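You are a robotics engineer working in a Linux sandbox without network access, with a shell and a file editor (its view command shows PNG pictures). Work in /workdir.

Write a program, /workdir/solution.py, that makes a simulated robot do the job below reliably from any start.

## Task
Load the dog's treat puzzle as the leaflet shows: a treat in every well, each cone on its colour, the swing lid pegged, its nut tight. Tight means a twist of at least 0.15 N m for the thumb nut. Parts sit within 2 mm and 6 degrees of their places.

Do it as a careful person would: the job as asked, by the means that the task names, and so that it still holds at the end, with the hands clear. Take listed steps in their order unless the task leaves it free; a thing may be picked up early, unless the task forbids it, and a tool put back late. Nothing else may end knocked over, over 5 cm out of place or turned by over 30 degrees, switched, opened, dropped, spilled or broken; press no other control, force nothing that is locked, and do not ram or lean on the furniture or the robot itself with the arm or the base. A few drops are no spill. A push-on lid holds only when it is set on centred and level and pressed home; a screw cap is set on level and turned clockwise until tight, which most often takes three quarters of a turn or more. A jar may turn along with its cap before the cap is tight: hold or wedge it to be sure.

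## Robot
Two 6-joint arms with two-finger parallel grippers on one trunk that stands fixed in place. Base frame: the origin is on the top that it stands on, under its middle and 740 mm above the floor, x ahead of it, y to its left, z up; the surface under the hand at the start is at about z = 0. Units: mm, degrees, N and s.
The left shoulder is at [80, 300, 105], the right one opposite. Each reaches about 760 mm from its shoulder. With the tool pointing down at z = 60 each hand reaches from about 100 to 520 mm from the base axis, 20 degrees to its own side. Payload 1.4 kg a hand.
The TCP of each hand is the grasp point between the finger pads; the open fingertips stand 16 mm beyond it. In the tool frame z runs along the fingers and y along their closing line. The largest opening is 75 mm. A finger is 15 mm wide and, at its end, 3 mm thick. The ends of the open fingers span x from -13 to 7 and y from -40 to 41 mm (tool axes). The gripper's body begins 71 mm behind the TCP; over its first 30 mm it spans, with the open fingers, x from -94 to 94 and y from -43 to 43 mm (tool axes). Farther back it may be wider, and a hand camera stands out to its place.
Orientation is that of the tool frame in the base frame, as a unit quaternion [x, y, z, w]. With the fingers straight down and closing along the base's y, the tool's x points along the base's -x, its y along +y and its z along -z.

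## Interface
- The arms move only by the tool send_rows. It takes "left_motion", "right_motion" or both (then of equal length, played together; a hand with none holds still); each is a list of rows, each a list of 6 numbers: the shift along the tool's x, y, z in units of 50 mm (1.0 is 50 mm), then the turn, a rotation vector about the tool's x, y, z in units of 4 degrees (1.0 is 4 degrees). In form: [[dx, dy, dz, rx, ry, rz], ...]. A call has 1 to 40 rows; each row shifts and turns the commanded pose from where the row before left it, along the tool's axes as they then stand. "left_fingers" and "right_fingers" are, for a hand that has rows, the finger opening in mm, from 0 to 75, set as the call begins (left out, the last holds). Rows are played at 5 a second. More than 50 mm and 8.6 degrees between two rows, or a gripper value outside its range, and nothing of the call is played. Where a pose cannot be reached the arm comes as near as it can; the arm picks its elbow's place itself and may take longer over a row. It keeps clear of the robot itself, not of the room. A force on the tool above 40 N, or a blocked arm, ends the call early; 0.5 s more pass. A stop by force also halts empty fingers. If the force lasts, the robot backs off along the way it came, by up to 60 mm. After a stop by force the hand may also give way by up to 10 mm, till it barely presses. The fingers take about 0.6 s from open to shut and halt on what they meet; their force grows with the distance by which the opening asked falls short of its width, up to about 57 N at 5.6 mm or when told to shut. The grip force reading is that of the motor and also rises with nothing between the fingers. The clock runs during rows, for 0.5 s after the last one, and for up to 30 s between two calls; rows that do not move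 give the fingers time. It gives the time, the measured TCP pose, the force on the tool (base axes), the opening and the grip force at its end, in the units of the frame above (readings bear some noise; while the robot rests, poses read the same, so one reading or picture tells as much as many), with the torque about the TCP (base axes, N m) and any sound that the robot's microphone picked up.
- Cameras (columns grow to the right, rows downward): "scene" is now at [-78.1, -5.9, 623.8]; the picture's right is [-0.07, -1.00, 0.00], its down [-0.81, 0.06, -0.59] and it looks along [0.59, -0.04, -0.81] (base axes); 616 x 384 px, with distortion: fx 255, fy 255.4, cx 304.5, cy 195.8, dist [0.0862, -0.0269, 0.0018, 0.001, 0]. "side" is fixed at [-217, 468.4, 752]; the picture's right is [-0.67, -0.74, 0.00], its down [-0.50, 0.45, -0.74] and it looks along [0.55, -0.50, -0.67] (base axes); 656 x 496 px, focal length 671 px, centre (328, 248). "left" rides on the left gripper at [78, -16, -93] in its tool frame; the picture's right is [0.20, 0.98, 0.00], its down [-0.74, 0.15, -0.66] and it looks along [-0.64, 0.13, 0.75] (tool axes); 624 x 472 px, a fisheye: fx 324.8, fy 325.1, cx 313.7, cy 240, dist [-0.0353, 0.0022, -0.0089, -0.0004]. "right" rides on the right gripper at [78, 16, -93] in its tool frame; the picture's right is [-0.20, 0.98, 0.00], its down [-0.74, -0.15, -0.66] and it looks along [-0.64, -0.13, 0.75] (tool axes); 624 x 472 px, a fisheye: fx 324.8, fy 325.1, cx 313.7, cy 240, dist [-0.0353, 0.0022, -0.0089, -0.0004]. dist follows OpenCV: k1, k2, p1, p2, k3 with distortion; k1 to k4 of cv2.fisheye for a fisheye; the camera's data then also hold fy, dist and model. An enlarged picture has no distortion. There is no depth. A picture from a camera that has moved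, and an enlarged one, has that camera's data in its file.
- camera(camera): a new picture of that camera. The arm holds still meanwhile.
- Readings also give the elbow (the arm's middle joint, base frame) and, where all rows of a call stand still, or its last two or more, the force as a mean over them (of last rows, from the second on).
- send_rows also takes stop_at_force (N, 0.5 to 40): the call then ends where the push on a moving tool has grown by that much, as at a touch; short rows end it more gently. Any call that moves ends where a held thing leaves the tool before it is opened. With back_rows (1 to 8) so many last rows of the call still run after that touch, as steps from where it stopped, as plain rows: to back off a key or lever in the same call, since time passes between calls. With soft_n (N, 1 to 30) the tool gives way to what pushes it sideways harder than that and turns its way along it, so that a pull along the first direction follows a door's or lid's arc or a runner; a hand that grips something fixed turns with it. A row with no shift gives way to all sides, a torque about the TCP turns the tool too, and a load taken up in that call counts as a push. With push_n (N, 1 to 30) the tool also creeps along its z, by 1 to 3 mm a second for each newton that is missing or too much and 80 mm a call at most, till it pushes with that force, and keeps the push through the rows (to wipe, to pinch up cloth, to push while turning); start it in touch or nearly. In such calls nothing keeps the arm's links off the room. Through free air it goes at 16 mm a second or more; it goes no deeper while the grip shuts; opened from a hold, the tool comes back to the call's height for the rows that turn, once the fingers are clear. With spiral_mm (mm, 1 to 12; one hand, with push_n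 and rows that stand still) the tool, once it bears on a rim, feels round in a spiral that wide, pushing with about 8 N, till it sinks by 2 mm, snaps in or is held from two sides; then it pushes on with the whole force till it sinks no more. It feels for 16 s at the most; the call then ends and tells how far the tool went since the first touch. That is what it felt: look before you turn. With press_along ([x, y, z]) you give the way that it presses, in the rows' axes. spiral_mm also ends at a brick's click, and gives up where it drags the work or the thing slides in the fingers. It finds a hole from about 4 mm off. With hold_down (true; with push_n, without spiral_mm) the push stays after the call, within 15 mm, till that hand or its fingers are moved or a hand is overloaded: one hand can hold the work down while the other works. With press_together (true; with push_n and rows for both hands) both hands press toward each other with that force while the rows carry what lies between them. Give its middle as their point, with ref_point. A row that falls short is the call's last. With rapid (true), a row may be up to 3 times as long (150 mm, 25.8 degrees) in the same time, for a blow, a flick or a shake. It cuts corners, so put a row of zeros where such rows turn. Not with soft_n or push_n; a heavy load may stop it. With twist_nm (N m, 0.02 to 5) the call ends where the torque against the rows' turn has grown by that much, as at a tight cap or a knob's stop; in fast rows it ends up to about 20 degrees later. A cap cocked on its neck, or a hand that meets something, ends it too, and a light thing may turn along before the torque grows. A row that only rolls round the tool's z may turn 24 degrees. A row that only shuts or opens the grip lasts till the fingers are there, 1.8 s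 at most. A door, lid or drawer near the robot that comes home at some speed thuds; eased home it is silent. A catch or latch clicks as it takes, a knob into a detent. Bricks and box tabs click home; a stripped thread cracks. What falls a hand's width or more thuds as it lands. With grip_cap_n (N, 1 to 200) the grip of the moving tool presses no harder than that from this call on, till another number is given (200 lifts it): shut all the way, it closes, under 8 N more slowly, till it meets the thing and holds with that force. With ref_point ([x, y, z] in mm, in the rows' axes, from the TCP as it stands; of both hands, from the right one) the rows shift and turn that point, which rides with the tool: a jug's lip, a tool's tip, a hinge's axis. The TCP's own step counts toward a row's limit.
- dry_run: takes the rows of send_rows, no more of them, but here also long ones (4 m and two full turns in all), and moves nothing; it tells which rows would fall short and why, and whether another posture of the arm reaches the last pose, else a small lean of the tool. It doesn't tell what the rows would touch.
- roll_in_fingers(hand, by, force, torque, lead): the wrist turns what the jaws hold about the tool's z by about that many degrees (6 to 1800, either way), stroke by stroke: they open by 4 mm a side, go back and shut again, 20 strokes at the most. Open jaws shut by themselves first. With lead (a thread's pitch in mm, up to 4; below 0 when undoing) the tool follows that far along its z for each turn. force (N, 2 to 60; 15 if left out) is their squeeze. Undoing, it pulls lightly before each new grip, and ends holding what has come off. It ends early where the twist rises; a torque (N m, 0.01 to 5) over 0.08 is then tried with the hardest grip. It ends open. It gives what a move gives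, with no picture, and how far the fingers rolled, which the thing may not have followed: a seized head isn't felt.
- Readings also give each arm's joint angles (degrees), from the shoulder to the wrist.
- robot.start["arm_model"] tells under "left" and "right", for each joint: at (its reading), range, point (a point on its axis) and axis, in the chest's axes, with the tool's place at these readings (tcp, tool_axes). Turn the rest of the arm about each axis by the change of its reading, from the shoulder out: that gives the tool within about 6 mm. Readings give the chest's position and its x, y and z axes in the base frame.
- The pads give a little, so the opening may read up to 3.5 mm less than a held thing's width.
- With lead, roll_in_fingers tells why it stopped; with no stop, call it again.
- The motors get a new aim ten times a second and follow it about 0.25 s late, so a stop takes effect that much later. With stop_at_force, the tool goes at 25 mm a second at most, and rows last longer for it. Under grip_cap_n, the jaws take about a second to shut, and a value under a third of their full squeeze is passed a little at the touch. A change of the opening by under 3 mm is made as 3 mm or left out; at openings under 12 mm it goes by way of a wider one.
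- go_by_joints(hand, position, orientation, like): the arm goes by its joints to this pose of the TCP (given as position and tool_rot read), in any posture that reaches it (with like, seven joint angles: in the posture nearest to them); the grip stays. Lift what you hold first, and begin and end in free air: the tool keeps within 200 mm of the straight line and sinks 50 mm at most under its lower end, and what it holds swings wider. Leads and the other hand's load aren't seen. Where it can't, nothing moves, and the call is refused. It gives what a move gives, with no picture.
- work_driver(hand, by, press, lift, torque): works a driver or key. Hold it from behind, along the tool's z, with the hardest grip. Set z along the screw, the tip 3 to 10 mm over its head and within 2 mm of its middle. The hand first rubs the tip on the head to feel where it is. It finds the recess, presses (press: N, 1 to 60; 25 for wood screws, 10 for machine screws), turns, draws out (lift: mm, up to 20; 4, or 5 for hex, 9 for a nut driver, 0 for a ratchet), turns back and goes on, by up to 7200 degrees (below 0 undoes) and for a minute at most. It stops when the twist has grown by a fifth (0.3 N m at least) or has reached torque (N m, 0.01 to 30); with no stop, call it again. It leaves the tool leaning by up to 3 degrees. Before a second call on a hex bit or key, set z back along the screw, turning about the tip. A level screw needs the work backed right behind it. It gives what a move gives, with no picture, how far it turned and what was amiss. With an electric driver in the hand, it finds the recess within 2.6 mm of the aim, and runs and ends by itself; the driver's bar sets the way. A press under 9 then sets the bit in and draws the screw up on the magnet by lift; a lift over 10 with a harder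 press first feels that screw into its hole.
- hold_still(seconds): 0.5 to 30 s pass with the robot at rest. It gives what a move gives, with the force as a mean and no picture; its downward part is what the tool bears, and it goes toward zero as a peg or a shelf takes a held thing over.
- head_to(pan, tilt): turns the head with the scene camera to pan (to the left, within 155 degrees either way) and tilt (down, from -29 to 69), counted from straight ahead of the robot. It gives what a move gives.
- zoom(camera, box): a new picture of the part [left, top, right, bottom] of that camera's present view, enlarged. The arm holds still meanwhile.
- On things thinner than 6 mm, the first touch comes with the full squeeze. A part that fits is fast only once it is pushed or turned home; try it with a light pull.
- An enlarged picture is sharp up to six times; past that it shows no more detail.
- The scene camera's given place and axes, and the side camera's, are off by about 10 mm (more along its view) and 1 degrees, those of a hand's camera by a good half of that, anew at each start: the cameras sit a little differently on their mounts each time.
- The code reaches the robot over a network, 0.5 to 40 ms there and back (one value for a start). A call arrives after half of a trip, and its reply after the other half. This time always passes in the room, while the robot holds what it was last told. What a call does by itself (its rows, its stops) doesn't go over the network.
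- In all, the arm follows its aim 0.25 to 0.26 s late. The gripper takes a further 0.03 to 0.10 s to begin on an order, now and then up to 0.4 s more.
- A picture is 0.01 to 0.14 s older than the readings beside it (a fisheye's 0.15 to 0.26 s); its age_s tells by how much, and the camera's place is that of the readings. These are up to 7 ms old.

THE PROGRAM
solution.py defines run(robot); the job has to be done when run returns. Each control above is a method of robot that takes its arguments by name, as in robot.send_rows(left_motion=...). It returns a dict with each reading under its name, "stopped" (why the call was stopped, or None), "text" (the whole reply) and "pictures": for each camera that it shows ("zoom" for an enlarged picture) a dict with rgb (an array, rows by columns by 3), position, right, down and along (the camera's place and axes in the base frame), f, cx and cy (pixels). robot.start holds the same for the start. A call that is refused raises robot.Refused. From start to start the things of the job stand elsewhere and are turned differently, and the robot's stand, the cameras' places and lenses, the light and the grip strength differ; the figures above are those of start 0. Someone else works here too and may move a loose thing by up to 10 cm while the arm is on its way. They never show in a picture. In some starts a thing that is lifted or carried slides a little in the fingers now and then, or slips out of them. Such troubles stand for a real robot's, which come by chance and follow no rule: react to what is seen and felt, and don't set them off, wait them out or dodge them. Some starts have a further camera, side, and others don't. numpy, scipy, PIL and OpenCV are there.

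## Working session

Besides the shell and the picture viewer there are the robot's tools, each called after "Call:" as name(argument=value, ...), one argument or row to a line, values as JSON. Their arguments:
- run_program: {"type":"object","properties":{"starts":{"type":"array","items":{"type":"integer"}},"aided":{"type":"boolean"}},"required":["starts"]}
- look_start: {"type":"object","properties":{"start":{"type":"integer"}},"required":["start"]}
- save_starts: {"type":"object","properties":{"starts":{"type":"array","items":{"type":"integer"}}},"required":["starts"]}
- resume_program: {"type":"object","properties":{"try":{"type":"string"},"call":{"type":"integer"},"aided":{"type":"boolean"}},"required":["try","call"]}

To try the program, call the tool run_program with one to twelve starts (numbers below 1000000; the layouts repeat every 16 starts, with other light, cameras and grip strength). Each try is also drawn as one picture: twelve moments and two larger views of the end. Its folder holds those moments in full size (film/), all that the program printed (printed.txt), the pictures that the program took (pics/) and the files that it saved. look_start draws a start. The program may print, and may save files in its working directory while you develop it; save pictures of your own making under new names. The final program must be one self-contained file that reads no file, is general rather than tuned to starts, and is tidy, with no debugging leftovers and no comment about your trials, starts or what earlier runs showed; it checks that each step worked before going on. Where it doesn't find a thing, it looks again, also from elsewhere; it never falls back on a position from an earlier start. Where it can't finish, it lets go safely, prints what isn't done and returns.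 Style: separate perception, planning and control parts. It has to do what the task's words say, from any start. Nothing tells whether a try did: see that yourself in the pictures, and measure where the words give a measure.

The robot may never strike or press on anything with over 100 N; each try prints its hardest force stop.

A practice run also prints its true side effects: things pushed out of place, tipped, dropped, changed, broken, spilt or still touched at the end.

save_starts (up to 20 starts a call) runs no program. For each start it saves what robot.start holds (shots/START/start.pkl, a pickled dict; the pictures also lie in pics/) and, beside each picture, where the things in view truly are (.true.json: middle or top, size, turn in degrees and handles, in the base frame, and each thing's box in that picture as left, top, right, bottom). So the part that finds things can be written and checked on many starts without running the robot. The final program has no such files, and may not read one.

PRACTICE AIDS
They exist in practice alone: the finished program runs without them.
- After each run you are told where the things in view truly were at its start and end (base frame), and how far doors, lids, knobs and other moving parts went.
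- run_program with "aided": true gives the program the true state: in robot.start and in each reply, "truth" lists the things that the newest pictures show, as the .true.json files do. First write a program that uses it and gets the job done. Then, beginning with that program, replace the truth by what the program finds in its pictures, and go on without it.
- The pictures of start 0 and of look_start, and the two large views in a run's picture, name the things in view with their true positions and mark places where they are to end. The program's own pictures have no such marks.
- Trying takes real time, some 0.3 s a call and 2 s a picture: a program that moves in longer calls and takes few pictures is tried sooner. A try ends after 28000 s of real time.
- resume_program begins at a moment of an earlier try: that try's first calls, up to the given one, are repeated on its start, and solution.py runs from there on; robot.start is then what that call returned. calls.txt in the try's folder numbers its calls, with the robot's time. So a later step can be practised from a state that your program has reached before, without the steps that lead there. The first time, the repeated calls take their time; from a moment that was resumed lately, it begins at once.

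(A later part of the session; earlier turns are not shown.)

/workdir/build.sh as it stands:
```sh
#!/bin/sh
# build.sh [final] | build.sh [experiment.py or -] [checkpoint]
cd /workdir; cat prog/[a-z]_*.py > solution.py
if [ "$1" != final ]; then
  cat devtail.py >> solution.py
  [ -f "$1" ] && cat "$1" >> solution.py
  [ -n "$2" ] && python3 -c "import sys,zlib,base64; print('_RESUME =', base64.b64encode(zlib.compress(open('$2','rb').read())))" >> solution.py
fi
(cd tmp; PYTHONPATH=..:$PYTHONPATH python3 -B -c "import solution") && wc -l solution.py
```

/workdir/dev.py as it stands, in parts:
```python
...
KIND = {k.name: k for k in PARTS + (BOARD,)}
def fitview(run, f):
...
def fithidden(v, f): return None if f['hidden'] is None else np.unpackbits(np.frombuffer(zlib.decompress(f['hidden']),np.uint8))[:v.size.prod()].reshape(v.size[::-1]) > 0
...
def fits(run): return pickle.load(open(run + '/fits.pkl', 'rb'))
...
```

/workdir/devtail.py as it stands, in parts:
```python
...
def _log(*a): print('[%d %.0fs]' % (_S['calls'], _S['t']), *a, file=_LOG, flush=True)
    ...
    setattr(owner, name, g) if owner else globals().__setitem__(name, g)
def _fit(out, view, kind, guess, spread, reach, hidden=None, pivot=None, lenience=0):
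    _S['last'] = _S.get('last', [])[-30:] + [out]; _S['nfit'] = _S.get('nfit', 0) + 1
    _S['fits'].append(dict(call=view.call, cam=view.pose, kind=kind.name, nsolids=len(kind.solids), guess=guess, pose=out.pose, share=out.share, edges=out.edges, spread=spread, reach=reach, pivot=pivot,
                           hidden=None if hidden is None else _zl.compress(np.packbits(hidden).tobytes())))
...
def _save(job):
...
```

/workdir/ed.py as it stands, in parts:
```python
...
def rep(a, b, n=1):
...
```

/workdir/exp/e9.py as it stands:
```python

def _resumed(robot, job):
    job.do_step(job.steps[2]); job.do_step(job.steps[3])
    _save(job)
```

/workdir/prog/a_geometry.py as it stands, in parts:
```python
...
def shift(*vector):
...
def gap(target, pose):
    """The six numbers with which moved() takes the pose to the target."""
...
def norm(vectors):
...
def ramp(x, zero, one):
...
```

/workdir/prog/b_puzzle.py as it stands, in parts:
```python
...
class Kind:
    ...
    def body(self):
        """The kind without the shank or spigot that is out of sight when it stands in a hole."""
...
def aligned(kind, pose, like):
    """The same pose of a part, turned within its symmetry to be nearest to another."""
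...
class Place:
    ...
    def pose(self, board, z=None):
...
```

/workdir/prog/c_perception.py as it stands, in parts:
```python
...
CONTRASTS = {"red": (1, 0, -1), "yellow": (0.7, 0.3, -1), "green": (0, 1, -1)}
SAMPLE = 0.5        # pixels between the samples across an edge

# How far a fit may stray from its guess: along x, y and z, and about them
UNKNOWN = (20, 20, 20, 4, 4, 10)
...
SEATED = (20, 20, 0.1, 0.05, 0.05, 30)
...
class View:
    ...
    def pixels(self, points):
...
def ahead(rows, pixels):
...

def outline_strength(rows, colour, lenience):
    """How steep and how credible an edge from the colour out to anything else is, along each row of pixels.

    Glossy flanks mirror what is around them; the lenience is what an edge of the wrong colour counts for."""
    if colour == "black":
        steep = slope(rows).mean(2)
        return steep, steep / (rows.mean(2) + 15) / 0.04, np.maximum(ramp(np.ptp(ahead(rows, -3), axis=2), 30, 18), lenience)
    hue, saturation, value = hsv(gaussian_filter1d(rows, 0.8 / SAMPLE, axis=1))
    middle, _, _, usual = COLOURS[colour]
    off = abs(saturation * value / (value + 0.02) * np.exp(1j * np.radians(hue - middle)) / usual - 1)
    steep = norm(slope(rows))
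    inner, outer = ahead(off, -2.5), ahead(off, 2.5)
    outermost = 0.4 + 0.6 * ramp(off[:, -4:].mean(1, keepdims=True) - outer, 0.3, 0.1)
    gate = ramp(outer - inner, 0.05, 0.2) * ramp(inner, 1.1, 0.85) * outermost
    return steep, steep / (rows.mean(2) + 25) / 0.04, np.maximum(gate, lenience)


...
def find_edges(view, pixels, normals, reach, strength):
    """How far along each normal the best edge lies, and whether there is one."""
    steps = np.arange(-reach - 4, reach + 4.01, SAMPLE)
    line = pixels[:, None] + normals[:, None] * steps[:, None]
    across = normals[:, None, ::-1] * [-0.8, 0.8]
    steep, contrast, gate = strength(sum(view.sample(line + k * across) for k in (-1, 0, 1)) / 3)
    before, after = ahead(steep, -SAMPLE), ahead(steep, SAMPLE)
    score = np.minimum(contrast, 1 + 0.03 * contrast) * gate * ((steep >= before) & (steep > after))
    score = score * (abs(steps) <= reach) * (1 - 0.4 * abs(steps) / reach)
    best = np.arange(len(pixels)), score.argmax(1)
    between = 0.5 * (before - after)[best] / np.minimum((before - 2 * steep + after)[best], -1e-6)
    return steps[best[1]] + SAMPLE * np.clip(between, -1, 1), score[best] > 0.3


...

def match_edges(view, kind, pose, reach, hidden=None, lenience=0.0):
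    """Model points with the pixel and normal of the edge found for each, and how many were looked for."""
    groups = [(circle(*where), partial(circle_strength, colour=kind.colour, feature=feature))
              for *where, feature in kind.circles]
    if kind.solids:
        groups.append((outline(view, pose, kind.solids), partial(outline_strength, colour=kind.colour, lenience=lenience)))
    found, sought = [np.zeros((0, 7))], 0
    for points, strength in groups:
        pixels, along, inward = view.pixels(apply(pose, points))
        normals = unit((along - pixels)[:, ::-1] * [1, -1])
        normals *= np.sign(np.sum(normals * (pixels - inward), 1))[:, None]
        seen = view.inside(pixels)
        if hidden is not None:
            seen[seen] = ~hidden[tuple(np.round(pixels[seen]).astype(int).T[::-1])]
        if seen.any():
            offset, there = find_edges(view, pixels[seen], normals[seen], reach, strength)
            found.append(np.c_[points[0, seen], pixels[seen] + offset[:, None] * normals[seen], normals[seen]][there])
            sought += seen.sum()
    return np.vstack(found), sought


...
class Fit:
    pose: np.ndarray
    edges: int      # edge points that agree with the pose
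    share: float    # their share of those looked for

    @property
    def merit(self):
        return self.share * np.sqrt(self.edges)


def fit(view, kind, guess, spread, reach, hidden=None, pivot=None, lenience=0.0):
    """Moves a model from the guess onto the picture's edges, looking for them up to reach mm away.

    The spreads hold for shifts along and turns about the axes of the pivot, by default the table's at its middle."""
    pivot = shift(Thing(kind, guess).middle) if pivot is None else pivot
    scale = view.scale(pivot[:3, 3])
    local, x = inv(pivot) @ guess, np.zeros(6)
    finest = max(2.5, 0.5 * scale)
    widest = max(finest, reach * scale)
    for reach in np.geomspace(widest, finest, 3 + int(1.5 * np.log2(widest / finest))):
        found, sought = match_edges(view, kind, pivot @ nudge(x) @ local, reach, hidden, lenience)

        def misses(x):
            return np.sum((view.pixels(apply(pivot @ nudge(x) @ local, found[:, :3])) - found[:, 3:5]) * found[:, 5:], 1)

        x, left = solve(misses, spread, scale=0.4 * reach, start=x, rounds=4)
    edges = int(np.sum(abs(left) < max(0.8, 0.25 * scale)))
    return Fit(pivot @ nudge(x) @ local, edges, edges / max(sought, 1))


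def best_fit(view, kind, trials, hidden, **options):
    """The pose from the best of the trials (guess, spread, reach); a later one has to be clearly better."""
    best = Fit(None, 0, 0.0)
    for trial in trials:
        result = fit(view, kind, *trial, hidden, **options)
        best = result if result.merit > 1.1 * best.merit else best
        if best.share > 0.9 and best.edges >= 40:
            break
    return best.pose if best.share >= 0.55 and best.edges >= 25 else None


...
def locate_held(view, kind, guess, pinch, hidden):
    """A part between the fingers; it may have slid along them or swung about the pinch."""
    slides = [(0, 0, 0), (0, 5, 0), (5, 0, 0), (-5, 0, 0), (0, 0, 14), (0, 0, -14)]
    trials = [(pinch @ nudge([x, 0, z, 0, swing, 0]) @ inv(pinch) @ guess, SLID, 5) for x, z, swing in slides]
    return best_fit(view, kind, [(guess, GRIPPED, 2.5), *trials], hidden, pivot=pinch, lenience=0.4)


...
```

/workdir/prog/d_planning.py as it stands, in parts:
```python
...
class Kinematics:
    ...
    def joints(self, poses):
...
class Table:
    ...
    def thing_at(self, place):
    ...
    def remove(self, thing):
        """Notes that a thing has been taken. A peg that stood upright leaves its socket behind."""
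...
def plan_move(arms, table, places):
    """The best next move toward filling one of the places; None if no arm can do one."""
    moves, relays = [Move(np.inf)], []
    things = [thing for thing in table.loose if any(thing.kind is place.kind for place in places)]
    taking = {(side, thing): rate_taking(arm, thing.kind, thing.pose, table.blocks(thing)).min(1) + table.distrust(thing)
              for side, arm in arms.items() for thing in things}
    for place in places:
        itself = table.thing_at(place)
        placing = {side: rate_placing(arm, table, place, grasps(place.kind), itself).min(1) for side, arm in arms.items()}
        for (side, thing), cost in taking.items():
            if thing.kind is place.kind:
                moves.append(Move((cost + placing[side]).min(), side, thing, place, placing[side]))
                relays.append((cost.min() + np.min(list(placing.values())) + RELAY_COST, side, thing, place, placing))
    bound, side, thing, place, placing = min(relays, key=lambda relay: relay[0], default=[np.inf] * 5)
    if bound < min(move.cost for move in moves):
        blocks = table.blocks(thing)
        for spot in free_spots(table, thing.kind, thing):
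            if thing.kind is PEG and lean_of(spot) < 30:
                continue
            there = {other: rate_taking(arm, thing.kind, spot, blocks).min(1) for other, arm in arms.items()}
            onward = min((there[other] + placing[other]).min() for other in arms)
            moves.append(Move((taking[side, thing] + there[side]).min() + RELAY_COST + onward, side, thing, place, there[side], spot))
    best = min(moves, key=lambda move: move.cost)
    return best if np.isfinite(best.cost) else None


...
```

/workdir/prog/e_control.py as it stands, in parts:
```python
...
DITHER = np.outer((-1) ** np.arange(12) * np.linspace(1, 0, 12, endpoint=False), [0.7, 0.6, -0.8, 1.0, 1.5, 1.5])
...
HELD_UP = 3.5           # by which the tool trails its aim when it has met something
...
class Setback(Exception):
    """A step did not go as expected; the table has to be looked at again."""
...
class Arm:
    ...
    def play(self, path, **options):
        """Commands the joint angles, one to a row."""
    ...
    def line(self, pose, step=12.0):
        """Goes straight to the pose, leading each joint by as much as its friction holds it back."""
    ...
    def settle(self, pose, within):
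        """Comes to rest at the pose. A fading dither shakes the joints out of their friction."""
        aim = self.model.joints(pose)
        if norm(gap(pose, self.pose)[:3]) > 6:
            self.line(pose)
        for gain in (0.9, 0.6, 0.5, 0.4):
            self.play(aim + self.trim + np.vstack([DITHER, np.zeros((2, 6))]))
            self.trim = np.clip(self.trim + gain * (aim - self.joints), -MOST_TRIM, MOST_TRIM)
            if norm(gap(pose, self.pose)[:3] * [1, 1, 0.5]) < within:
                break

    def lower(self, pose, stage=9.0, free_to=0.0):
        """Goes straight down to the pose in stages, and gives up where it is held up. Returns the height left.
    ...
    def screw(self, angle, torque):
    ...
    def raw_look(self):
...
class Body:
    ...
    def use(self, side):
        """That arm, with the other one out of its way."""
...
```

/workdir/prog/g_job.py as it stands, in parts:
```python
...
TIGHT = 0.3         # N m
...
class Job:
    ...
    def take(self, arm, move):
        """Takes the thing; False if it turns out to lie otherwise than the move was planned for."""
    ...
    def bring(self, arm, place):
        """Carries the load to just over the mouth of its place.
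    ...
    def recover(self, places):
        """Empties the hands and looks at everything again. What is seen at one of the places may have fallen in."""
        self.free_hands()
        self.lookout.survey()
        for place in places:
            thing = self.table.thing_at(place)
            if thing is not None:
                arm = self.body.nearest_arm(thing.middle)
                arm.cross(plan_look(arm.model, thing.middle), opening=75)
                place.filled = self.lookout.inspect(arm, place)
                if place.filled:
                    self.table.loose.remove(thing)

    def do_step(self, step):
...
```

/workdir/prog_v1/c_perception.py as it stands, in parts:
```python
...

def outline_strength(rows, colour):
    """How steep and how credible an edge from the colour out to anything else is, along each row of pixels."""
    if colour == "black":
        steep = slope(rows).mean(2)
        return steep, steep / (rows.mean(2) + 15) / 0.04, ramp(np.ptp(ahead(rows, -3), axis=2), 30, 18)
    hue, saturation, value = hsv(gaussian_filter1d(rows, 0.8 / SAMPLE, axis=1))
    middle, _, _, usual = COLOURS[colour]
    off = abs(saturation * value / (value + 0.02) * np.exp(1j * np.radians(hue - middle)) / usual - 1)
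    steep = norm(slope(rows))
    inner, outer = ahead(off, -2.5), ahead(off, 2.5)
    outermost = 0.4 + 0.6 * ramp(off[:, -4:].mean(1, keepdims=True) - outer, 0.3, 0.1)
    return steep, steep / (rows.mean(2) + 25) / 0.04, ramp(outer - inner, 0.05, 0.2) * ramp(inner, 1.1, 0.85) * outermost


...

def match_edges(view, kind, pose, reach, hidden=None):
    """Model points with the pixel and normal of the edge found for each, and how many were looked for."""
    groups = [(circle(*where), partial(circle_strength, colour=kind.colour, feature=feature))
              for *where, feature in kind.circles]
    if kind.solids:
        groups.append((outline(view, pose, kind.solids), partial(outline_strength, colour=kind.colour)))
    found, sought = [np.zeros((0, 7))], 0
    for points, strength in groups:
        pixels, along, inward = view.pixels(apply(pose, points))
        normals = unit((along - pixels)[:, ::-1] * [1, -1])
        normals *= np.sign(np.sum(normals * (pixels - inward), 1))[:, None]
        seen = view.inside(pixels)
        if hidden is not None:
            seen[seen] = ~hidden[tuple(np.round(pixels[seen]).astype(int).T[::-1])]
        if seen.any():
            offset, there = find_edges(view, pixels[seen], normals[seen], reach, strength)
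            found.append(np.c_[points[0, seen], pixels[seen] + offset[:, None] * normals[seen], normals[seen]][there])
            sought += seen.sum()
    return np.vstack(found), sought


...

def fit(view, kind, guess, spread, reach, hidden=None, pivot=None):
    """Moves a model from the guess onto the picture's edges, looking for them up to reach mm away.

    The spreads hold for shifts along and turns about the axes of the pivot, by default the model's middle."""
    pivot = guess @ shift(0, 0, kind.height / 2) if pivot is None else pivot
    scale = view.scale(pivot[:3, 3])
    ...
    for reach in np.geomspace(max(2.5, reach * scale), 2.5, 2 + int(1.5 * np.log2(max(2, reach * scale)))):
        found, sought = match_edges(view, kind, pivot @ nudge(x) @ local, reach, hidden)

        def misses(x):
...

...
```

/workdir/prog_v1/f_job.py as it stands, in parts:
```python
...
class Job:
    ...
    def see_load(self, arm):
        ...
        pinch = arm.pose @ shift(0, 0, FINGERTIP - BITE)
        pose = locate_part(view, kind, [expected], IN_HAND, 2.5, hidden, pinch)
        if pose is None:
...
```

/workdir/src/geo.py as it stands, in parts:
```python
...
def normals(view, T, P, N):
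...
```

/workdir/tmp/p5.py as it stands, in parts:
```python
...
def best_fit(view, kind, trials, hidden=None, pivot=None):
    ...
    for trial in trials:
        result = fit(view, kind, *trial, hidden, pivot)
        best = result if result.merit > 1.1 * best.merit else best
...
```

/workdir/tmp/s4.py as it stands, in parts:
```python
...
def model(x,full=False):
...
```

View /workdir/tmp/m.png

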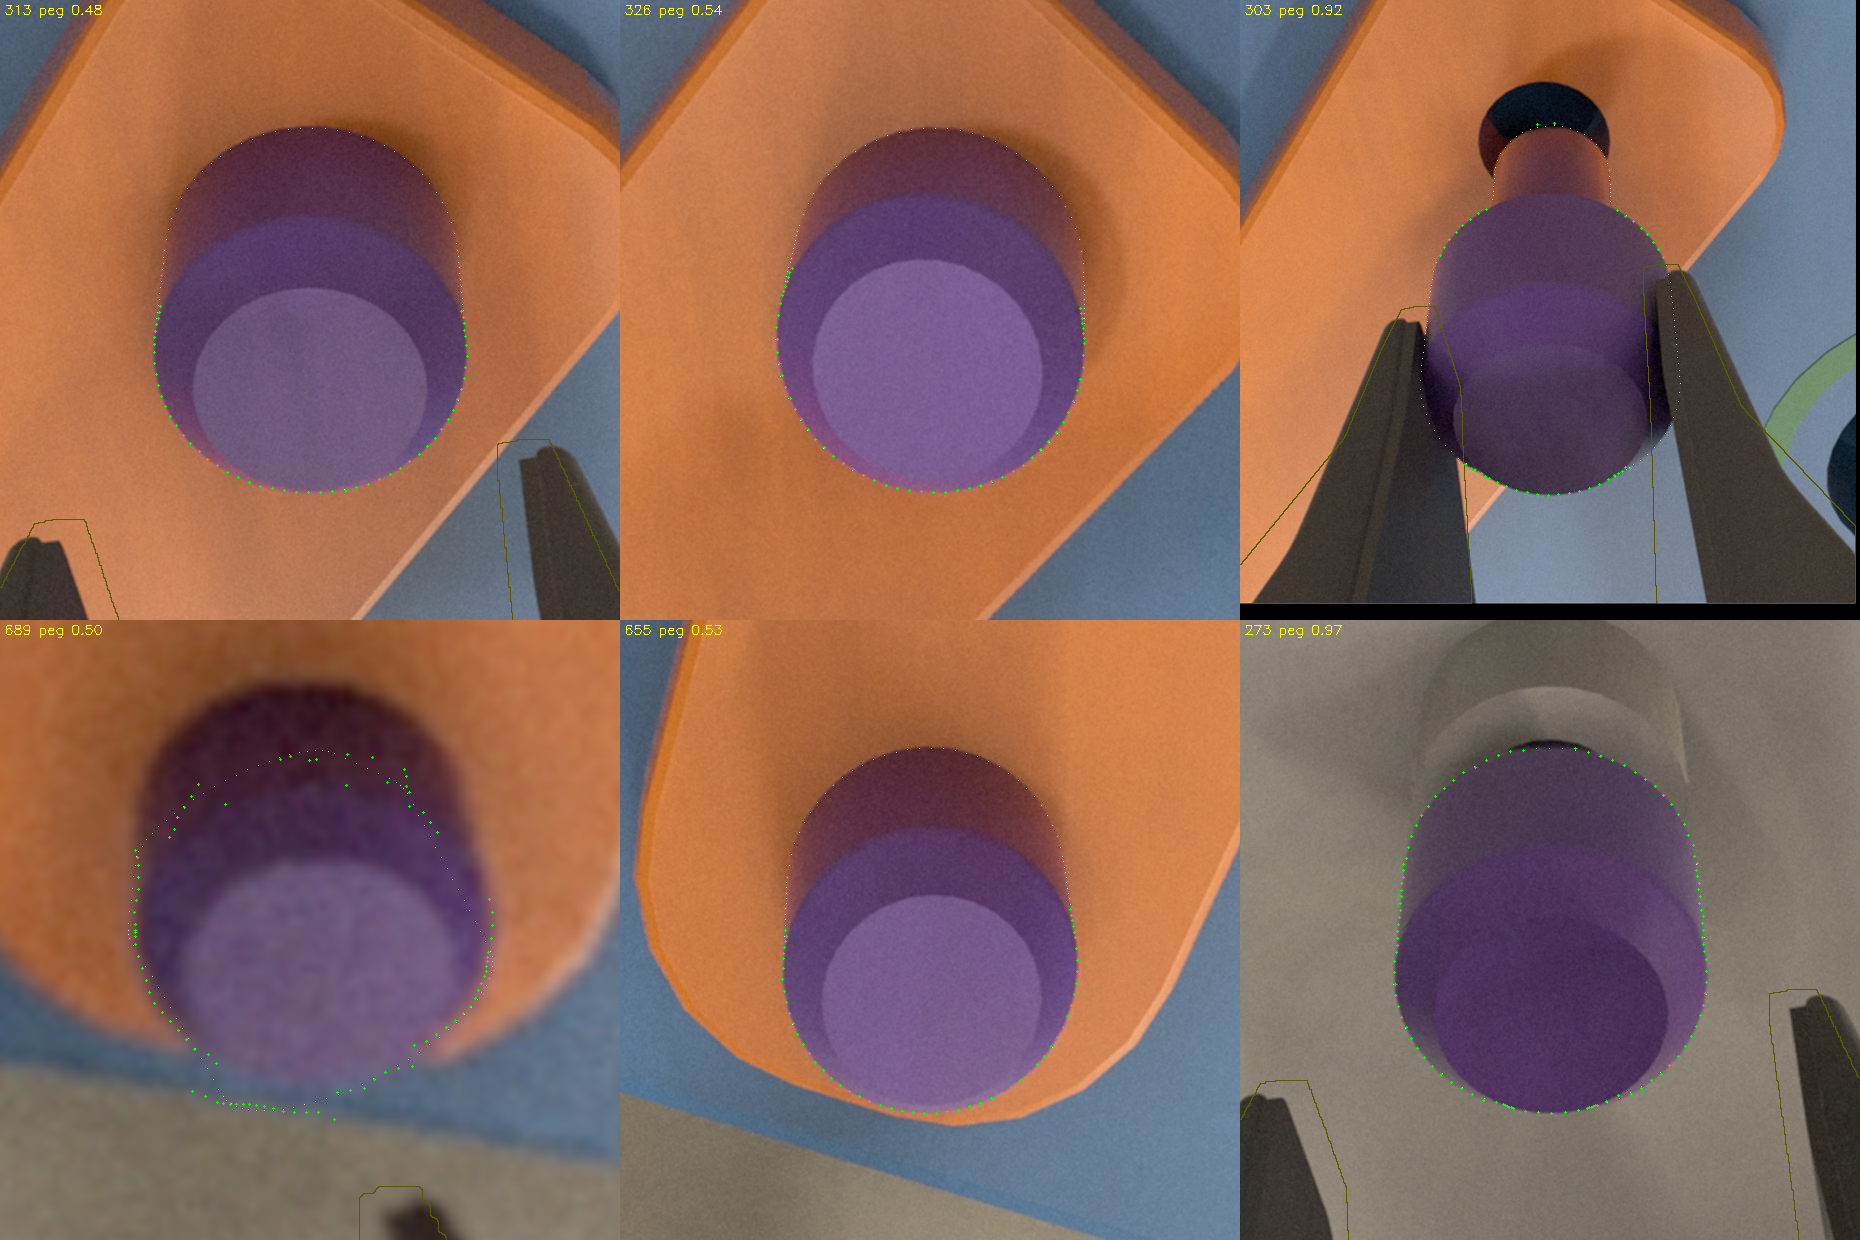

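```bash
cd /workdir && cp -r prog prog_v2 && PYTHONPATH=.:$PYTHONPATH python3 - <<'EOF'
from ed import *
rep('''def outline_strength(rows, colour, lenience):
    """How steep and how credible an edge from the colour out to anything else is, along each row of pixels.

    Glossy flanks mirror what is around them; the lenience is what an edge of the wrong colour counts for."""''',
'''def outline_strength(rows, colour):
    """How steep and how credible an edge from the colour out to anything else is, along each row of pixels."""''')
rep("np.maximum(ramp(np.ptp(ahead(rows, -3), axis=2), 30, 18), lenience)", "np.maximum(ramp(np.ptp(ahead(rows, -3), axis=2), 30, 18), MIRRORED)")
rep("np.maximum(gate, lenience)", "np.maximum(gate, MIRRORED * (colour != \"blue\"))")
rep("SAMPLE = 0.5        # pixels between the samples across an edge\n", "SAMPLE = 0.5        # pixels between the samples across an edge\nMIRRORED = 0.45     # what an edge of the wrong colour counts for, as a glossy flank mirrors what is around it\n")
rep('''    """How far along each normal the best edge lies, and whether there is one."""''', '''    """How far along each normal the best edge lies, and what it counts for: 0 if there is none."""''')
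rep("np.clip(between, -1, 1), score[best] > 0.3", "np.clip(between, -1, 1), (score[best] > 0.3) * np.where(gate[best] == MIRRORED, MIRRORED, 1)")
rep("def match_edges(view, kind, pose, reach, hidden=None, lenience=0.0):\n    \"\"\"Model points with the pixel and normal of the edge found for each, and how many were looked for.\"\"\"",
    "def match_edges(view, kind, pose, reach, hidden=None):\n    \"\"\"Model points with the pixel, normal and worth of the edge found for each, and how many were looked for.\"\"\"")
rep("partial(outline_strength, colour=kind.colour, lenience=lenience)", "partial(outline_strength, colour=kind.colour)")
rep("found, sought = [np.zeros((0, 7))], 0", "found, sought = [np.zeros((0, 8))], 0")
rep("offset, there = find_edges", "offset, worth = find_edges")
rep("normals[seen], normals[seen]][there])", "normals[seen], normals[seen], worth][worth > 0])")
rep("hidden=None, pivot=None, lenience=0.0):", "hidden=None, pivot=None):")
rep("reach, hidden, lenience)\n", "reach, hidden)\n")
rep("found[:, 3:5]) * found[:, 5:], 1)", "found[:, 3:5]) * found[:, 5:7], 1)")
rep("edges = int(np.sum(abs(left) < max(0.8, 0.25 * scale)))", "edges = found[abs(left) < max(0.8, 0.25 * scale), 7].sum()")
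rep("    edges: int      # edge points", "    edges: float    # edge points")
rep("def best_fit(view, kind, trials, hidden, **options):", "def best_fit(view, kind, trials, hidden, pivot=None):")
rep("fit(view, kind, *trial, hidden, **options)", "fit(view, kind, *trial, hidden, pivot)")
rep("hidden, pivot=pinch, lenience=0.4)", "hidden, pinch)")
rep("hidden=None, pivot=None, lenience=0):", "hidden=None, pivot=None):")
rep('''            if thing.kind is place.kind:
                moves''', '''            if thing.kind is place.kind and (thing is itself or itself is None and thing not in astray):
                moves''')
rep('''    for place in places:
        itself = table.thing_at(place)
''', '''    astray = [table.thing_at(place) for place in places]
    for place, itself in zip(places, astray):
''')
rep('''        aim = self.model.joints(pose)
        if norm(gap(pose, self.pose)[:3]) > 6:
            self.line(pose)
        for gain in (0.9, 0.6, 0.5, 0.4):
            self.play(aim + self.trim + np.vstack([DITHER, np.zeros((2, 6))]))
''', '''        aim, trim = self.model.joints(pose), self.trim
        if norm(gap(pose, self.pose)[:3]) > 6:
            self.line(pose)
        for gain in (0.9, 0.6, 0.5, 0.4):
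            self.play(aim + self.trim + np.vstack([DITHER, np.zeros((2, 6))]))
            if self.trim is not trim and self.pose[2, 3] > pose[2, 3] + 1.5 * HELD_UP:
                self.command, self.trim = self.joints + trim, trim
                raise Setback(f"the {self.side} hand has met something")
''')
EOF
cat > tmp/t11.py <<'EOF'
exec(open('dev.py').read())
import collections
for run in sys.argv[1:]:
    run='runs/'+run; F=fits(run); by=collections.OrderedDict()
    for f in F: by.setdefault((f['call'],f['kind']),[]).append(f)
    for (c,kn),G in by.items():
        if kn=='board' or c>700 and 0: continue
        f=max(G,key=lambda f:f['share']*f['edges']**.5)
        if f['nsolids']==0: continue
        v=fitview(run,f); k=replace(KIND[kn],solids=KIND[kn].solids[:f['nsolids']])
        r=fit(v,k,f['guess'],f['spread'],f['reach'],fithidden(v,f),f['pivot'])
        d=gap(aligned(k,r.pose,f['pose']),f['pose'])
        if norm(d[:3])>.4 or abs(r.share-f['share'])>.1: print(run[5:],c,kn,'held' if f['pivot'] is not None else 'seat' if f['spread']==SEATED else 'rest','%.2f -> %.2f'%(f['share'],r.share),d[:3])
    print(run,len(by))
EOF
PYTHONPATH=.:$PYTHONPATH python3 tmp/t11.py 017_start5 015_start10 015_start0 | cut -c1-100
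```

```text
017_start5 282 peg held 0.99 -> 0.78 [0. 0. 0.]
017_start5 287 peg held 0.96 -> 0.67 [0.01 0.   0.  ]
017_start5 290 peg held 0.93 -> 0.66 [-0.02 -0.01 -0.  ]
017_start5 294 peg held 0.93 -> 0.68 [-0.01  0.    0.01]
017_start5 297 peg held 0.94 -> 0.68 [0. 0. 0.]
017_start5 300 peg held 0.96 -> 0.69 [-0.  0.  0.]
017_start5 303 peg held 0.92 -> 0.68 [0. 0. 0.]
017_start5 313 peg seat 0.48 -> 0.68 [-0.08 -0.08  0.02]
017_start5 326 peg seat 0.54 -> 0.72 [-0.07  0.01 -0.01]
017_start5 343 peg held 0.97 -> 0.74 [ 0.  0. -0.]
017_start5 352 peg held 0.96 -> 0.69 [-0.  0. -0.]
017_start5 362 peg held 0.99 -> 0.69 [-0. -0.  0.]
017_start5 372 peg held 0.99 -> 0.69 [-0.  0. -0.]
017_start5 382 peg held 0.96 -> 0.69 [-0. -0. -0.]
017_start5 392 peg held 0.97 -> 0.69 [ 0.  0. -0.]
017_start5 402 peg held 0.97 -> 0.69 [-0. -0.  0.]
017_start5 412 peg held 0.99 -> 0.72 [-0. -0.  0.]
017_start5 424 peg held 0.95 -> 0.78 [ 0.  0. -0.]
017_start5 434 peg held 0.97 -> 0.68 [-0.  0.  0.]
017_start5 444 peg held 0.97 -> 0.70 [ 0. -0. -0.]
017_start5 454 peg held 0.97 -> 0.71 [ 0.  0. -0.]
017_start5 464 peg held 0.96 -> 0.68 [ 0. -0. -0.]
017_start5 474 peg held 0.96 -> 0.69 [-0. -0. -0.]
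017_start5 484 peg held 0.97 -> 0.70 [ 0.  0. -0.]
017_start5 494 peg held 0.96 -> 0.69 [ 0.  0. -0.]
017_start5 506 peg held 0.93 -> 0.75 [ 0.02 -0.   -0.03]
017_start5 516 peg held 0.95 -> 0.67 [ 0.  0. -0.]
017_start5 526 peg held 0.96 -> 0.68 [-0.  0. -0.]
017_start5 536 peg held 0.95 -> 0.68 [-0. -0.  0.]
017_start5 546 peg held 0.97 -> 0.70 [ 0. -0. -0.]
017_start5 556 peg held 0.97 -> 0.70 [-0.  0.  0.]
017_start5 566 peg held 0.97 -> 0.69 [ 0.  0. -0.]
017_start5 576 peg held 0.97 -> 0.69 [0. 0. 0.]
017_start5 585 peg held 0.97 -> 0.80 [-0.01  0.    0.01]
017_start5 609 peg seat 0.58 -> 0.72 [-0.04 -0.03  0.01]
017_start5 627 peg held 0.95 -> 0.67 [-0. -0.  0.]
017_start5 632 peg held 1.00 -> 0.55 [0. 0. 0.]
017_start5 642 peg seat 0.52 -> 0.73 [-0.07 -0.12  0.05]
017_start5 655 peg seat 0.53 -> 0.73 [-0.07 -0.03  0.03]
017_start5 689 peg rest 0.50 -> 0.49 [ -4.42 -12.03   1.9 ]
017_start5 702 peg seat 0.52 -> 0.73 [-0.07 -0.02  0.03]
017_start5 736 peg rest 0.43 -> 0.43 [-2.37 -1.74  1.96]
017_start5 749 peg seat 0.52 -> 0.72 [-0.02 -0.01 -0.01]
017_start5 783 peg rest 0.44 -> 0.27 [ 4.11 15.6  -0.42]
017_start5 796 peg seat 0.53 -> 0.73 [-0.07 -0.01  0.01]
017_start5 830 peg rest 0.41 -> 0.18 [ 2.   10.17 -1.03]
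017_start5 844 peg seat 0.54 -> 0.73 [-0.05 -0.01 -0.01]
017_start5 878 peg rest 0.42 -> 0.39 [-0.65  1.05 -0.  ]
017_start5 891 peg seat 0.51 -> 0.73 [-0.04 -0.02  0.  ]
017_start5 925 peg rest 0.41 -> 0.19 [ 9.95  8.89 -1.74]
runs/017_start5 112
015_start10 112 treat rest 1.00 -> 1.00 [-0.03 -0.14  0.45]
015_start10 117 treat rest 0.99 -> 0.98 [-0.04 -0.16  0.44]
015_start10 125 treat held 0.77 -> 0.79 [-0.47  0.29  1.18]
015_start10 131 treat held 0.93 -> 0.86 [-0.56  0.46  1.06]
015_start10 141 treat rest 0.94 -> 0.75 [ 0.23 -0.23 -0.27]
015_start10 159 treat held 0.92 -> 0.96 [-0.4   0.55  0.96]
015_start10 165 treat held 0.95 -> 0.88 [-0.41  0.55  0.99]
015_start10 177 treat rest 0.92 -> 0.78 [ 0.19 -0.3  -0.33]
015_start10 194 treat held 0.98 -> 0.98 [-0.25  0.66  1.02]
015_start10 200 treat held 0.95 -> 0.95 [-0.25  0.64  1.01]
015_start10 209 treat rest 0.96 -> 0.76 [ 0.11 -0.36 -0.38]
015_start10 227 treat held 1.00 -> 0.99 [-0.84 -0.28  0.99]
015_start10 234 treat held 0.90 -> 0.93 [-0.81 -0.27  0.98]
015_start10 243 treat rest 0.97 -> 0.84 [ 0.48  0.13 -0.45]
015_start10 252 treat rest 0.99 -> 0.97 [ 0.   -0.14  0.44]
015_start10 261 treat held 0.98 -> 0.99 [-0.33 -0.69  1.06]
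015_start10 267 treat held 1.00 -> 1.00 [-0.33 -0.72  1.1 ]
015_start10 276 treat rest 1.00 -> 0.84 [ 0.16  0.32 -0.29]
015_start10 362 peg held 0.77 -> 0.58 [-0.39 -1.2  -2.38]
015_start10 363 swing lid rest 0.72 -> 0.54 [ 0.03  0.01 -0.08]
015_start10 364 peg held 0.86 -> 0.87 [-0.23  0.09  0.33]
runs/015_start10 93
015_start0 77 treat held 1.00 -> 0.98 [-0.69 -0.16  1.13]
015_start0 82 treat held 0.89 -> 0.88 [-0.71 -0.15  1.13]
015_start0 91 treat rest 0.93 -> 0.86 [ 0.38  0.11 -0.36]
015_start0 101 treat rest 0.97 -> 0.96 [-0.38  0.11  0.68]
015_start0 110 treat held 1.00 -> 0.98 [-0.73  0.37  0.9 ]
015_start0 116 treat held 1.00 -> 0.98 [-0.68  0.34  0.94]
015_start0 127 treat rest 0.94 -> 0.87 [ 0.42 -0.27 -0.39]
015_start0 135 treat rest 1.00 -> 1.00 [-0.15 -0.06  0.49]
015_start0 143 treat held 0.98 -> 0.98 [-0.14 -0.52  1.06]
015_start0 148 treat held 1.00 -> 0.98 [-0.09 -0.57  1.02]
015_start0 160 treat rest 0.97 -> 0.94 [ 0.12  0.32 -0.41]
015_start0 168 treat rest 0.96 -> 0.92 [-0.23 -0.07  0.64]
015_start0 176 treat held 1.00 -> 1.00 [0.29 0.54 1.04]
015_start0 181 treat held 0.95 -> 0.87 [0.37 0.47 1.07]
015_start0 193 treat rest 0.99 -> 0.94 [-0.23 -0.29 -0.5 ]
015_start0 207 treat held 1.00 -> 1.00 [-0.65 -0.34  1.08]
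015_start0 233 treat held 0.98 -> 0.98 [-0.71  0.2   1.11]
015_start0 238 treat held 0.87 -> 0.83 [-0.71  0.24  1.17]
015_start0 247 treat rest 0.95 -> 0.76 [ 0.47 -0.09 -0.6 ]
015_start0 304 peg held 0.51 -> 0.67 [-0.06 -0.06  0.05]
015_start0 307 peg held 0.50 -> 0.67 [-0.04 -0.23  0.12]
015_start0 310 peg held 0.51 -> 0.66 [ 0.06 -0.3   0.01]
015_start0 311 peg held 0.51 -> 0.68 [-0.02 -0.08 -0.01]
015_start0 312 peg held 0.49 -> 0.67 [-0.03 -0.09  0.02]
015_start0 313 peg held 0.51 -> 0.67 [-0.05 -0.07  0.04]
015_start0 314 peg held 0.51 -> 0.65 [-0.04 -0.06  0.03]
015_start0 315 peg held 0.50 -> 0.67 [ 0.01 -0.3   0.11]
015_start0 316 peg held 0.50 -> 0.68 [-0.01 -0.1  -0.02]
015_start0 317 peg held 0.51 -> 0.68 [-0.05 -0.05  0.05]
runs/015_start0 80
```

```bash
cd /workdir && PYTHONPATH=.:$PYTHONPATH python3 - <<'EOF'
from ed import *
rep("MIRRORED = 0.45     # what an edge of the wrong colour counts for, as", "MIRRORED = 0.45     # credit for an edge of the wrong colour, as")
rep("np.where(gate[best] == MIRRORED, MIRRORED, 1)", "np.where(gate[best] == MIRRORED, 0.7, 1)")
rep('''                if place.filled:
                    self.table.loose.remove(thing)
''', '''                thing.pose = place.pose(self.table.board)
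                if place.filled:
                    self.table.loose.remove(thing)
''')
EOF
PYTHONPATH=.:$PYTHONPATH python3 tmp/t11.py 017_start5 | cut -c1-100 | awk 'NR%3==0 || /rest/ || /632/'; ./build.sh exp/e9.py runs/015_start5/ck_265.pkl
```

```text
017_start5 290 peg held 0.93 -> 0.78 [-0.02 -0.01 -0.  ]
017_start5 300 peg held 0.96 -> 0.82 [-0.  0.  0.]
017_start5 326 peg seat 0.54 -> 0.84 [-0.07  0.01 -0.01]
017_start5 362 peg held 0.99 -> 0.82 [-0. -0.  0.]
017_start5 392 peg held 0.97 -> 0.82 [ 0.  0. -0.]
017_start5 434 peg held 0.97 -> 0.81 [-0.  0.  0.]
017_start5 464 peg held 0.96 -> 0.81 [ 0. -0. -0.]
017_start5 494 peg held 0.96 -> 0.81 [ 0.  0. -0.]
017_start5 526 peg held 0.96 -> 0.81 [-0.  0. -0.]
017_start5 556 peg held 0.97 -> 0.82 [-0.  0.  0.]
017_start5 609 peg seat 0.58 -> 0.83 [-0.04 -0.03  0.01]
017_start5 618 peg rest 0.83 -> 0.93 [0.04 0.06 0.02]
017_start5 632 peg held 1.00 -> 0.76 [0. 0. 0.]
017_start5 689 peg rest 0.50 -> 0.59 [ -4.42 -12.03   1.9 ]
017_start5 736 peg rest 0.43 -> 0.50 [-2.37 -1.74  1.96]
017_start5 749 peg seat 0.52 -> 0.84 [-0.02 -0.01 -0.01]
017_start5 783 peg rest 0.44 -> 0.32 [ 4.11 15.6  -0.42]
017_start5 830 peg rest 0.41 -> 0.24 [ 2.   10.17 -1.03]
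017_start5 878 peg rest 0.42 -> 0.40 [-0.65  1.05 -0.  ]
017_start5 891 peg seat 0.51 -> 0.85 [-0.04 -0.02  0.  ]
017_start5 925 peg rest 0.41 -> 0.26 [ 9.95  8.89 -1.74]
1800 solution.py
```

Call:
resume_program(
  try="runs/015_start5",
  call=265,
)

```text
start 5: the program ran to its end; ended at 584 s after 135 calls; force stops 0; side effects: none; picture: runs/018_start5/film.png
truly, at the start (base frame, mm): puzzle board middle [281.0, -54.0, 33.0], turned -175.0 degrees; round dog treat middle [417.0, 345.0, 12.0], turned 96.0 degrees; round dog treat middle [202.0, 86.0, 8.0], turned -40.0 degrees; round dog treat middle [107.0, 99.0, 8.0], turned -34.0 degrees; round dog treat middle [315.0, 133.0, 12.0], turned 162.0 degrees; round dog treat middle [348.0, 213.0, 12.0], turned 70.0 degrees; red hiding cone middle [363.0, 332.0, 24.0], turned -10.0 degrees; yellow hiding cone middle [441.0, 255.0, 24.0], turned 44.0 degrees; green hiding cone middle [392.0, 126.0, 24.0], turned -63.0 degrees; swing lid middle [402.0, -351.0, 10.0], turned -93.0 degrees; spacer ring middle [336.0, -268.0, 9.0], turned -93.0 degrees; locking peg middle [296.0, -366.0, 25.0], turned -93.0 degrees; locking peg middle [293.0, -428.0, 25.0], turned -93.0 degrees; thumb nut middle [279.0, -244.0, 15.0], turned 163.0 degrees; treat puzzle parts tray middle [350.0, 235.0, 6.0], turned -90.0 degrees; treat puzzle parts tray middle [342.0, -348.0, 9.0], turned -93.0 degrees
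truly, at the end (base frame, mm): puzzle board middle [281.0, -54.0, 33.0], turned -175.0 degrees; round dog treat middle [201.0, -19.0, 17.0], turned -57.0 degrees; round dog treat middle [276.0, -13.0, 17.0], turned -16.0 degrees; round dog treat middle [352.0, -7.0, 17.0], turned -22.0 degrees; red hiding cone middle [363.0, 332.0, 24.0], turned -10.0 degrees; yellow hiding cone middle [441.0, 255.0, 24.0], turned 44.0 degrees; green hiding cone middle [392.0, 126.0, 24.0], turned -63.0 degrees; swing lid middle [284.0, -89.0, 38.0], turned 5.0 degrees; spacer ring middle [284.0, -89.0, 48.0], turned -65.0 degrees; locking peg middle [194.0, -97.0, 40.0], turned -28.0 degrees; locking peg middle [374.0, -81.0, 40.0], turned 5.0 degrees; thumb nut middle [279.0, -244.0, 15.0], turned 163.0 degrees; teal t-shirt middle [184.0, 546.0, 46.0], its own corners (two of the hem, then the upper outer ends) [[141.0, 448.0, 2.0], [160.0, 480.0, 1.0], [224.0, 450.0, 30.0], [209.0, 450.0, 4.0]], the middle of its top edge [205.0, 605.0, 79.0], 13% lying open; treat puzzle parts tray middle [342.0, -348.0, 9.0], turned -93.0 degrees; treat puzzle leaflet middle [605.0, -56.0, 133.0], turned -91.0 degrees; treat puzzle parts tray middle [350.0, 235.0, 6.0], turned -90.0 degrees
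```

```bash
cd /workdir && cut -c1-170 runs/018_start5/trace.txt | grep -v locate_board; ls runs/018_start5/ck*
```

```text
[265 0s] plan_move ==== right peg from [ 288.5 -364.3    4. ] to (90.0, 36.0) cost 1.4
[268 419s] locate_resting peg q=0.95/103/1 [-0.5 -0.1 -0.4 -0.  -0.   0. ] at [ 290.2 -368.7    3.6] lean 0
[272 425s] settle [-0.3 -0.5 -1.2 -0.1  0.2 -0. ] trim [ 0.1 -0.   0.2 -0.2  0.1  0.1]
[273 425s] locate_resting peg q=0.98/109/1 [ 0.6  0.4  0.1 -0.   0.  -0. ] at [ 290.9 -368.3    3.7] lean 0
[276 428s] lower left 0.9 [-0.6  0.2]
[277 431s] grip width 20.9 hold [ 0.8  0.1 42.9] tilt 0 q [-15.   7. 115.  59.  91.   1.]
[282 437s] locate_held peg q=0.86/69/7 [-0.   0.2 -1.1  0.4 -0.2 -0. ]
[283 437s] lid_offset [-0.2  0.3 -0. ] q=0.85/23/1
[286 442s] settle [-0.2 -0.1  0.  -0.1  0.2  0.1] trim [ 0.1  0.   0.1 -0.  -0.  -0. ]
[287 442s] locate_held peg q=0.82/66/7 [ 0. -0. -0. -0.  0.  0.]
[289 446s] settle [ 0.5  0.2 -0.  -0.  -0.1 -0.1] trim [ 0.1  0.1  0.  -0.   0.   0.1]
[290 446s] locate_held peg q=0.81/65/7 [-0.  -0.1 -0.  -0.  -0.  -0. ]
[293 453s] settle [-0.3 -0.1 -0.  -0.1  0.1 -0.1] trim [ 0.   0.3 -0.1 -0.1  0.  -0.1]
[294 453s] locate_held peg q=0.78/63/7 [ 0.1  0.1  0.2 -0.   0.1  0. ]
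[296 457s] settle [ 0.2 -0.5  0.1  0.1 -0.1 -0.4] trim [-0.1  0.1  0.1 -0.2  0.   0.1]
[297 457s] locate_held peg q=0.81/65/7 [-0.2 -0.2 -0.1  0.1 -0.1 -0. ]
[299 460s] settle [ 0.6 -0.3 -0.5 -0.1  0.1  0.1] trim [-0.2  0.3  0.  -0.1 -0.  -0.1]
[300 460s] locate_held peg q=0.81/65/7 [ 0.3  0.   0.1 -0.1  0.1  0. ]
[302 464s] settle [ 0.1 -0.3  0.1  0.  -0.   0.2] trim [-0.2  0.2  0.1 -0.2 -0.  -0.3]
[303 464s] locate_held peg q=0.80/64/7 [-0.4  0.  -0.2  0.  -0.1 -0. ]
[307 474s] settle [-0.1 -0.6 -0.1  0.1 -0.1  0. ] trim [-0.2  0.2  0.2 -0.3 -0.  -0.4]
[308 474s] locate_held peg q=0.79/64/7 [ 0.1  0.2  0.  -0.  -0.  -0. ]
[313 479s] lower left 1.6 [ 0.6 -0.2]
[318 483s] locate_placed peg q=0.80/86/1 [ 0.3 -0.8  0.   0.  -0.   0. ]
[318 483s] inspect True
[318 483s] plan_move ==== right peg from [ 284.9 -426.1    4. ] to (-90.0, 36.0) cost 1.8
[321 487s] locate_resting peg q=0.94/105/1 [-0.3 -0.1 -0.2 -0.   0.   0. ] at [ 287.  -431.1    3.8] lean 0
[325 492s] settle [ 1.8  0.7 -0.  -0.1  0.   0. ] trim [ 0.1  0.4 -0.1 -0.3  0.1 -0.1]
[326 492s] locate_resting peg q=0.97/107/1 [ 0.8  0.8 -0.2  0.   0.  -0. ] at [ 287.8 -430.3    3.6] lean 0
[329 496s] lower left -0.0 [0.6 0. ]
[330 498s] grip width 20.9 hold [ 2.5 -0.  42.4] tilt 5 q [-28.   7. 115.  55.  92.   4.]
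[335 505s] locate_held peg q=0.81/66/7 [-0.9  0.8 -1.  -0.7 -0.6  0.1]
[336 505s] lid_offset [-0.2 -0.5 -0. ] q=0.93/25/1
[340 514s] settle [-0.6 -0.2 -0.   0.   0.2  0.1] trim [-0.2  0.2  0.1 -0.3  0.1 -0.1]
[341 514s] locate_held peg q=0.75/61/7 [-0.   0.1 -0.1 -0.  -0.   0. ]
[345 524s] settle [ 0.1 -0.4 -0.5 -0.3  0.2  0. ] trim [-0.3  0.3 -0.1 -0.3  0.1 -0.3]
[346 524s] locate_held peg q=0.74/60/7 [ 0.2 -0.   0.1  0.   0.1 -0. ]
[348 528s] settle [ 0.6 -0.3  0.1  0.1 -0.  -0.1] trim [-0.4  0.4 -0.1 -0.3  0.  -0.3]
[349 528s] locate_held peg q=0.75/60/7 [-0.3 -0.  -0.1  0.  -0.1 -0. ]
[351 532s] settle [ 0.4  0.2 -0.1 -0.  -0.1  0. ] trim [-0.4  0.4 -0.2 -0.4  0.1 -0.3]
[352 532s] locate_held peg q=0.75/61/7 [ 0.3 -0.1  0.1  0.1  0.1 -0. ]
[354 535s] settle [ 0.1  0.6 -0.2  0.  -0.1 -0. ] trim [-0.3  0.4 -0.1 -0.5  0.2 -0.2]
[355 535s] locate_held peg q=0.74/61/7 [-0.2 -0.  -0.1 -0.  -0.1  0. ]
[360 540s] lower left 1.9 [-0.3 -0. ]
[365 544s] locate_placed peg q=0.86/95/1 [-0.6 -0.7  0.  -0.  -0.   0. ]
[365 544s] inspect True
[365 544s] plan_move ==== right spacer from [ 331.1 -269.1    4. ] to (0.0, 36.0) cost 1.0
[368 548s] locate_resting spacer q=1.00/120/1 [ 1.  -0.3 -1.8 -0.  -0.  -0. ] at [ 331.1 -270.9    2.2] lean 0
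[372 554s] settle [ 0.5  0.1 -0.6  0.2  0.4 -0.1] trim [-0.4  0.8 -0.5 -0.3 -0.1 -0.2]
[373 554s] locate_resting spacer q=0.97/116/1 [ 0.4  1.5  1.1 -0.1 -0.   0. ] at [ 331.5 -269.3    3.3] lean 0
[375 556s] lower left -0.4 [-0.7  0. ]
[376 558s] grip width 31.0 hold [ 0.6 -0.  18.1] tilt 0 q [  6.  17. 110.  55.  91.   6.]
[382 564s] locate_held spacer q=0.94/68/1 [-1.2  0.2 -1.5 -0.1 -0.9 -0. ]
[387 573s] settle [-0.6  0.   0.7  0.1 -0.1  0. ] trim [-0.3  0.1  0.4 -0.7  0.2 -0.5]
[388 573s] locate_held spacer q=0.92/65/1 [-0.2  0.2 -0.2 -0.1 -0.4 -0. ]
[390 576s] settle [ 0.6  0.1  0.7  0.2  0.  -0.1] trim [-0.4  0.1  0.2 -0.6  0.1 -0.5]
[391 576s] locate_held spacer q=0.91/63/1 [ 0.1 -0.1  0.1 -0.   0.  -0. ]
[395 580s] lower left 1.8 [-0.9  0.2]
[400 584s] locate_placed spacer q=0.87/104/1 [-0.3 -0.6  0.  -0.   0.   0. ]
[400 584s] inspect True
runs/018_start5/ck_265.pkl
runs/018_start5/ck_318.pkl
runs/018_start5/ck_365.pkl
runs/018_start5/ck_400.pkl
```

```bash
cd /workdir && cat > exp/e10.py <<'EOF'

def _tr(job, tag):
    arm = job.body.arms['right']; arm.raw_look()
    _log(tag, 'tool', arm.pose[:3, 3], 'w %.1f' % arm.width, [{k: v for k, v in t.items() if k not in ('box', 'size', 'name')} for t in _S.get('truth', []) if t['name'] in ('thumb nut', 'puzzle board')])
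def _resumed(robot, job):
    place = job.steps[4][0]
    move = plan_move(job.body.models, job.table, [place]); arm = job.body.use(move.side)
    job.take(arm, move); tool, aside = job.bring(arm, place); _tr(job, 'hover'); _S['tool'] = job.tool = tool; _save(job)
    arm.lower(shift(0, 0, place.entry - 8) @ tool, stage=3, free_to=8); _tr(job, 'lowered'); _save(job)
    for k in range(4):
        r = arm.screw(720, TIGHT); _log(r['text']); _tr(job, 'rolled'); _save(job)
EOF
./build.sh exp/e10.py runs/018_start5/ck_400.pkl
```

```text
1807 solution.py
```

Call:
resume_program(
  try="runs/018_start5",
  call=400,
  aided=true,
)

```text
start 5: the program ran to its end; ended at 595 s after 5 calls; force stops 0; side effects: none; picture: runs/019_start5/film.png
truly, at the start (base frame, mm): puzzle board middle [281.0, -54.0, 33.0], turned -175.0 degrees; round dog treat middle [417.0, 345.0, 12.0], turned 96.0 degrees; round dog treat middle [202.0, 86.0, 8.0], turned -40.0 degrees; round dog treat middle [107.0, 99.0, 8.0], turned -34.0 degrees; round dog treat middle [315.0, 133.0, 12.0], turned 162.0 degrees; round dog treat middle [348.0, 213.0, 12.0], turned 70.0 degrees; red hiding cone middle [363.0, 332.0, 24.0], turned -10.0 degrees; yellow hiding cone middle [441.0, 255.0, 24.0], turned 44.0 degrees; green hiding cone middle [392.0, 126.0, 24.0], turned -63.0 degrees; swing lid middle [402.0, -351.0, 10.0], turned -93.0 degrees; spacer ring middle [336.0, -268.0, 9.0], turned -93.0 degrees; locking peg middle [296.0, -366.0, 25.0], turned -93.0 degrees; locking peg middle [293.0, -428.0, 25.0], turned -93.0 degrees; thumb nut middle [279.0, -244.0, 15.0], turned 163.0 degrees; treat puzzle parts tray middle [350.0, 235.0, 6.0], turned -90.0 degrees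; treat puzzle parts tray middle [342.0, -348.0, 9.0], turned -93.0 degrees
truly, at the end (base frame, mm): puzzle board middle [281.0, -54.0, 33.0], turned -175.0 degrees; round dog treat middle [201.0, -19.0, 17.0], turned -57.0 degrees; round dog treat middle [276.0, -13.0, 17.0], turned -16.0 degrees; round dog treat middle [352.0, -7.0, 17.0], turned -22.0 degrees; red hiding cone middle [363.0, 332.0, 24.0], turned -10.0 degrees; yellow hiding cone middle [441.0, 255.0, 24.0], turned 44.0 degrees; green hiding cone middle [392.0, 126.0, 24.0], turned -63.0 degrees; swing lid middle [284.0, -89.0, 38.0], turned 5.0 degrees; spacer ring middle [284.0, -89.0, 48.0], turned -57.0 degrees; locking peg middle [194.0, -97.0, 40.0], turned -26.0 degrees; locking peg middle [373.0, -82.0, 40.0], turned 7.0 degrees; thumb nut middle [279.0, -244.0, 15.0], turned 163.0 degrees; teal t-shirt middle [184.0, 546.0, 46.0], its own corners (two of the hem, then the upper outer ends) [[141.0, 448.0, 2.0], [160.0, 480.0, 1.0], [224.0, 450.0, 30.0], [209.0, 450.0, 4.0]], the middle of its top edge [205.0, 605.0, 79.0], 13% lying open; treat puzzle parts tray middle [342.0, -348.0, 9.0], turned -93.0 degrees; treat puzzle leaflet middle [605.0, -56.0, 133.0], turned -91.0 degrees; treat puzzle parts tray middle [350.0, 235.0, 6.0], turned -90.0 degrees
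job.tool = tool; _save(job)
                                       ~~~~~~~~~^^^^^^^^^^^^
  File "solution.py", line 1569, in bring
    self.lookout.see_load(arm)
    ~~~~~~~~~~~~~~~~~~~~~^^^^^
  File "solution.py", line 1484, in see_load
    raise Setback(f"the {kind.name} has slipped out of the fingers")
                         ^^^^^^^^^
AttributeError: 'NoneType' object has no attribute 'name'
```

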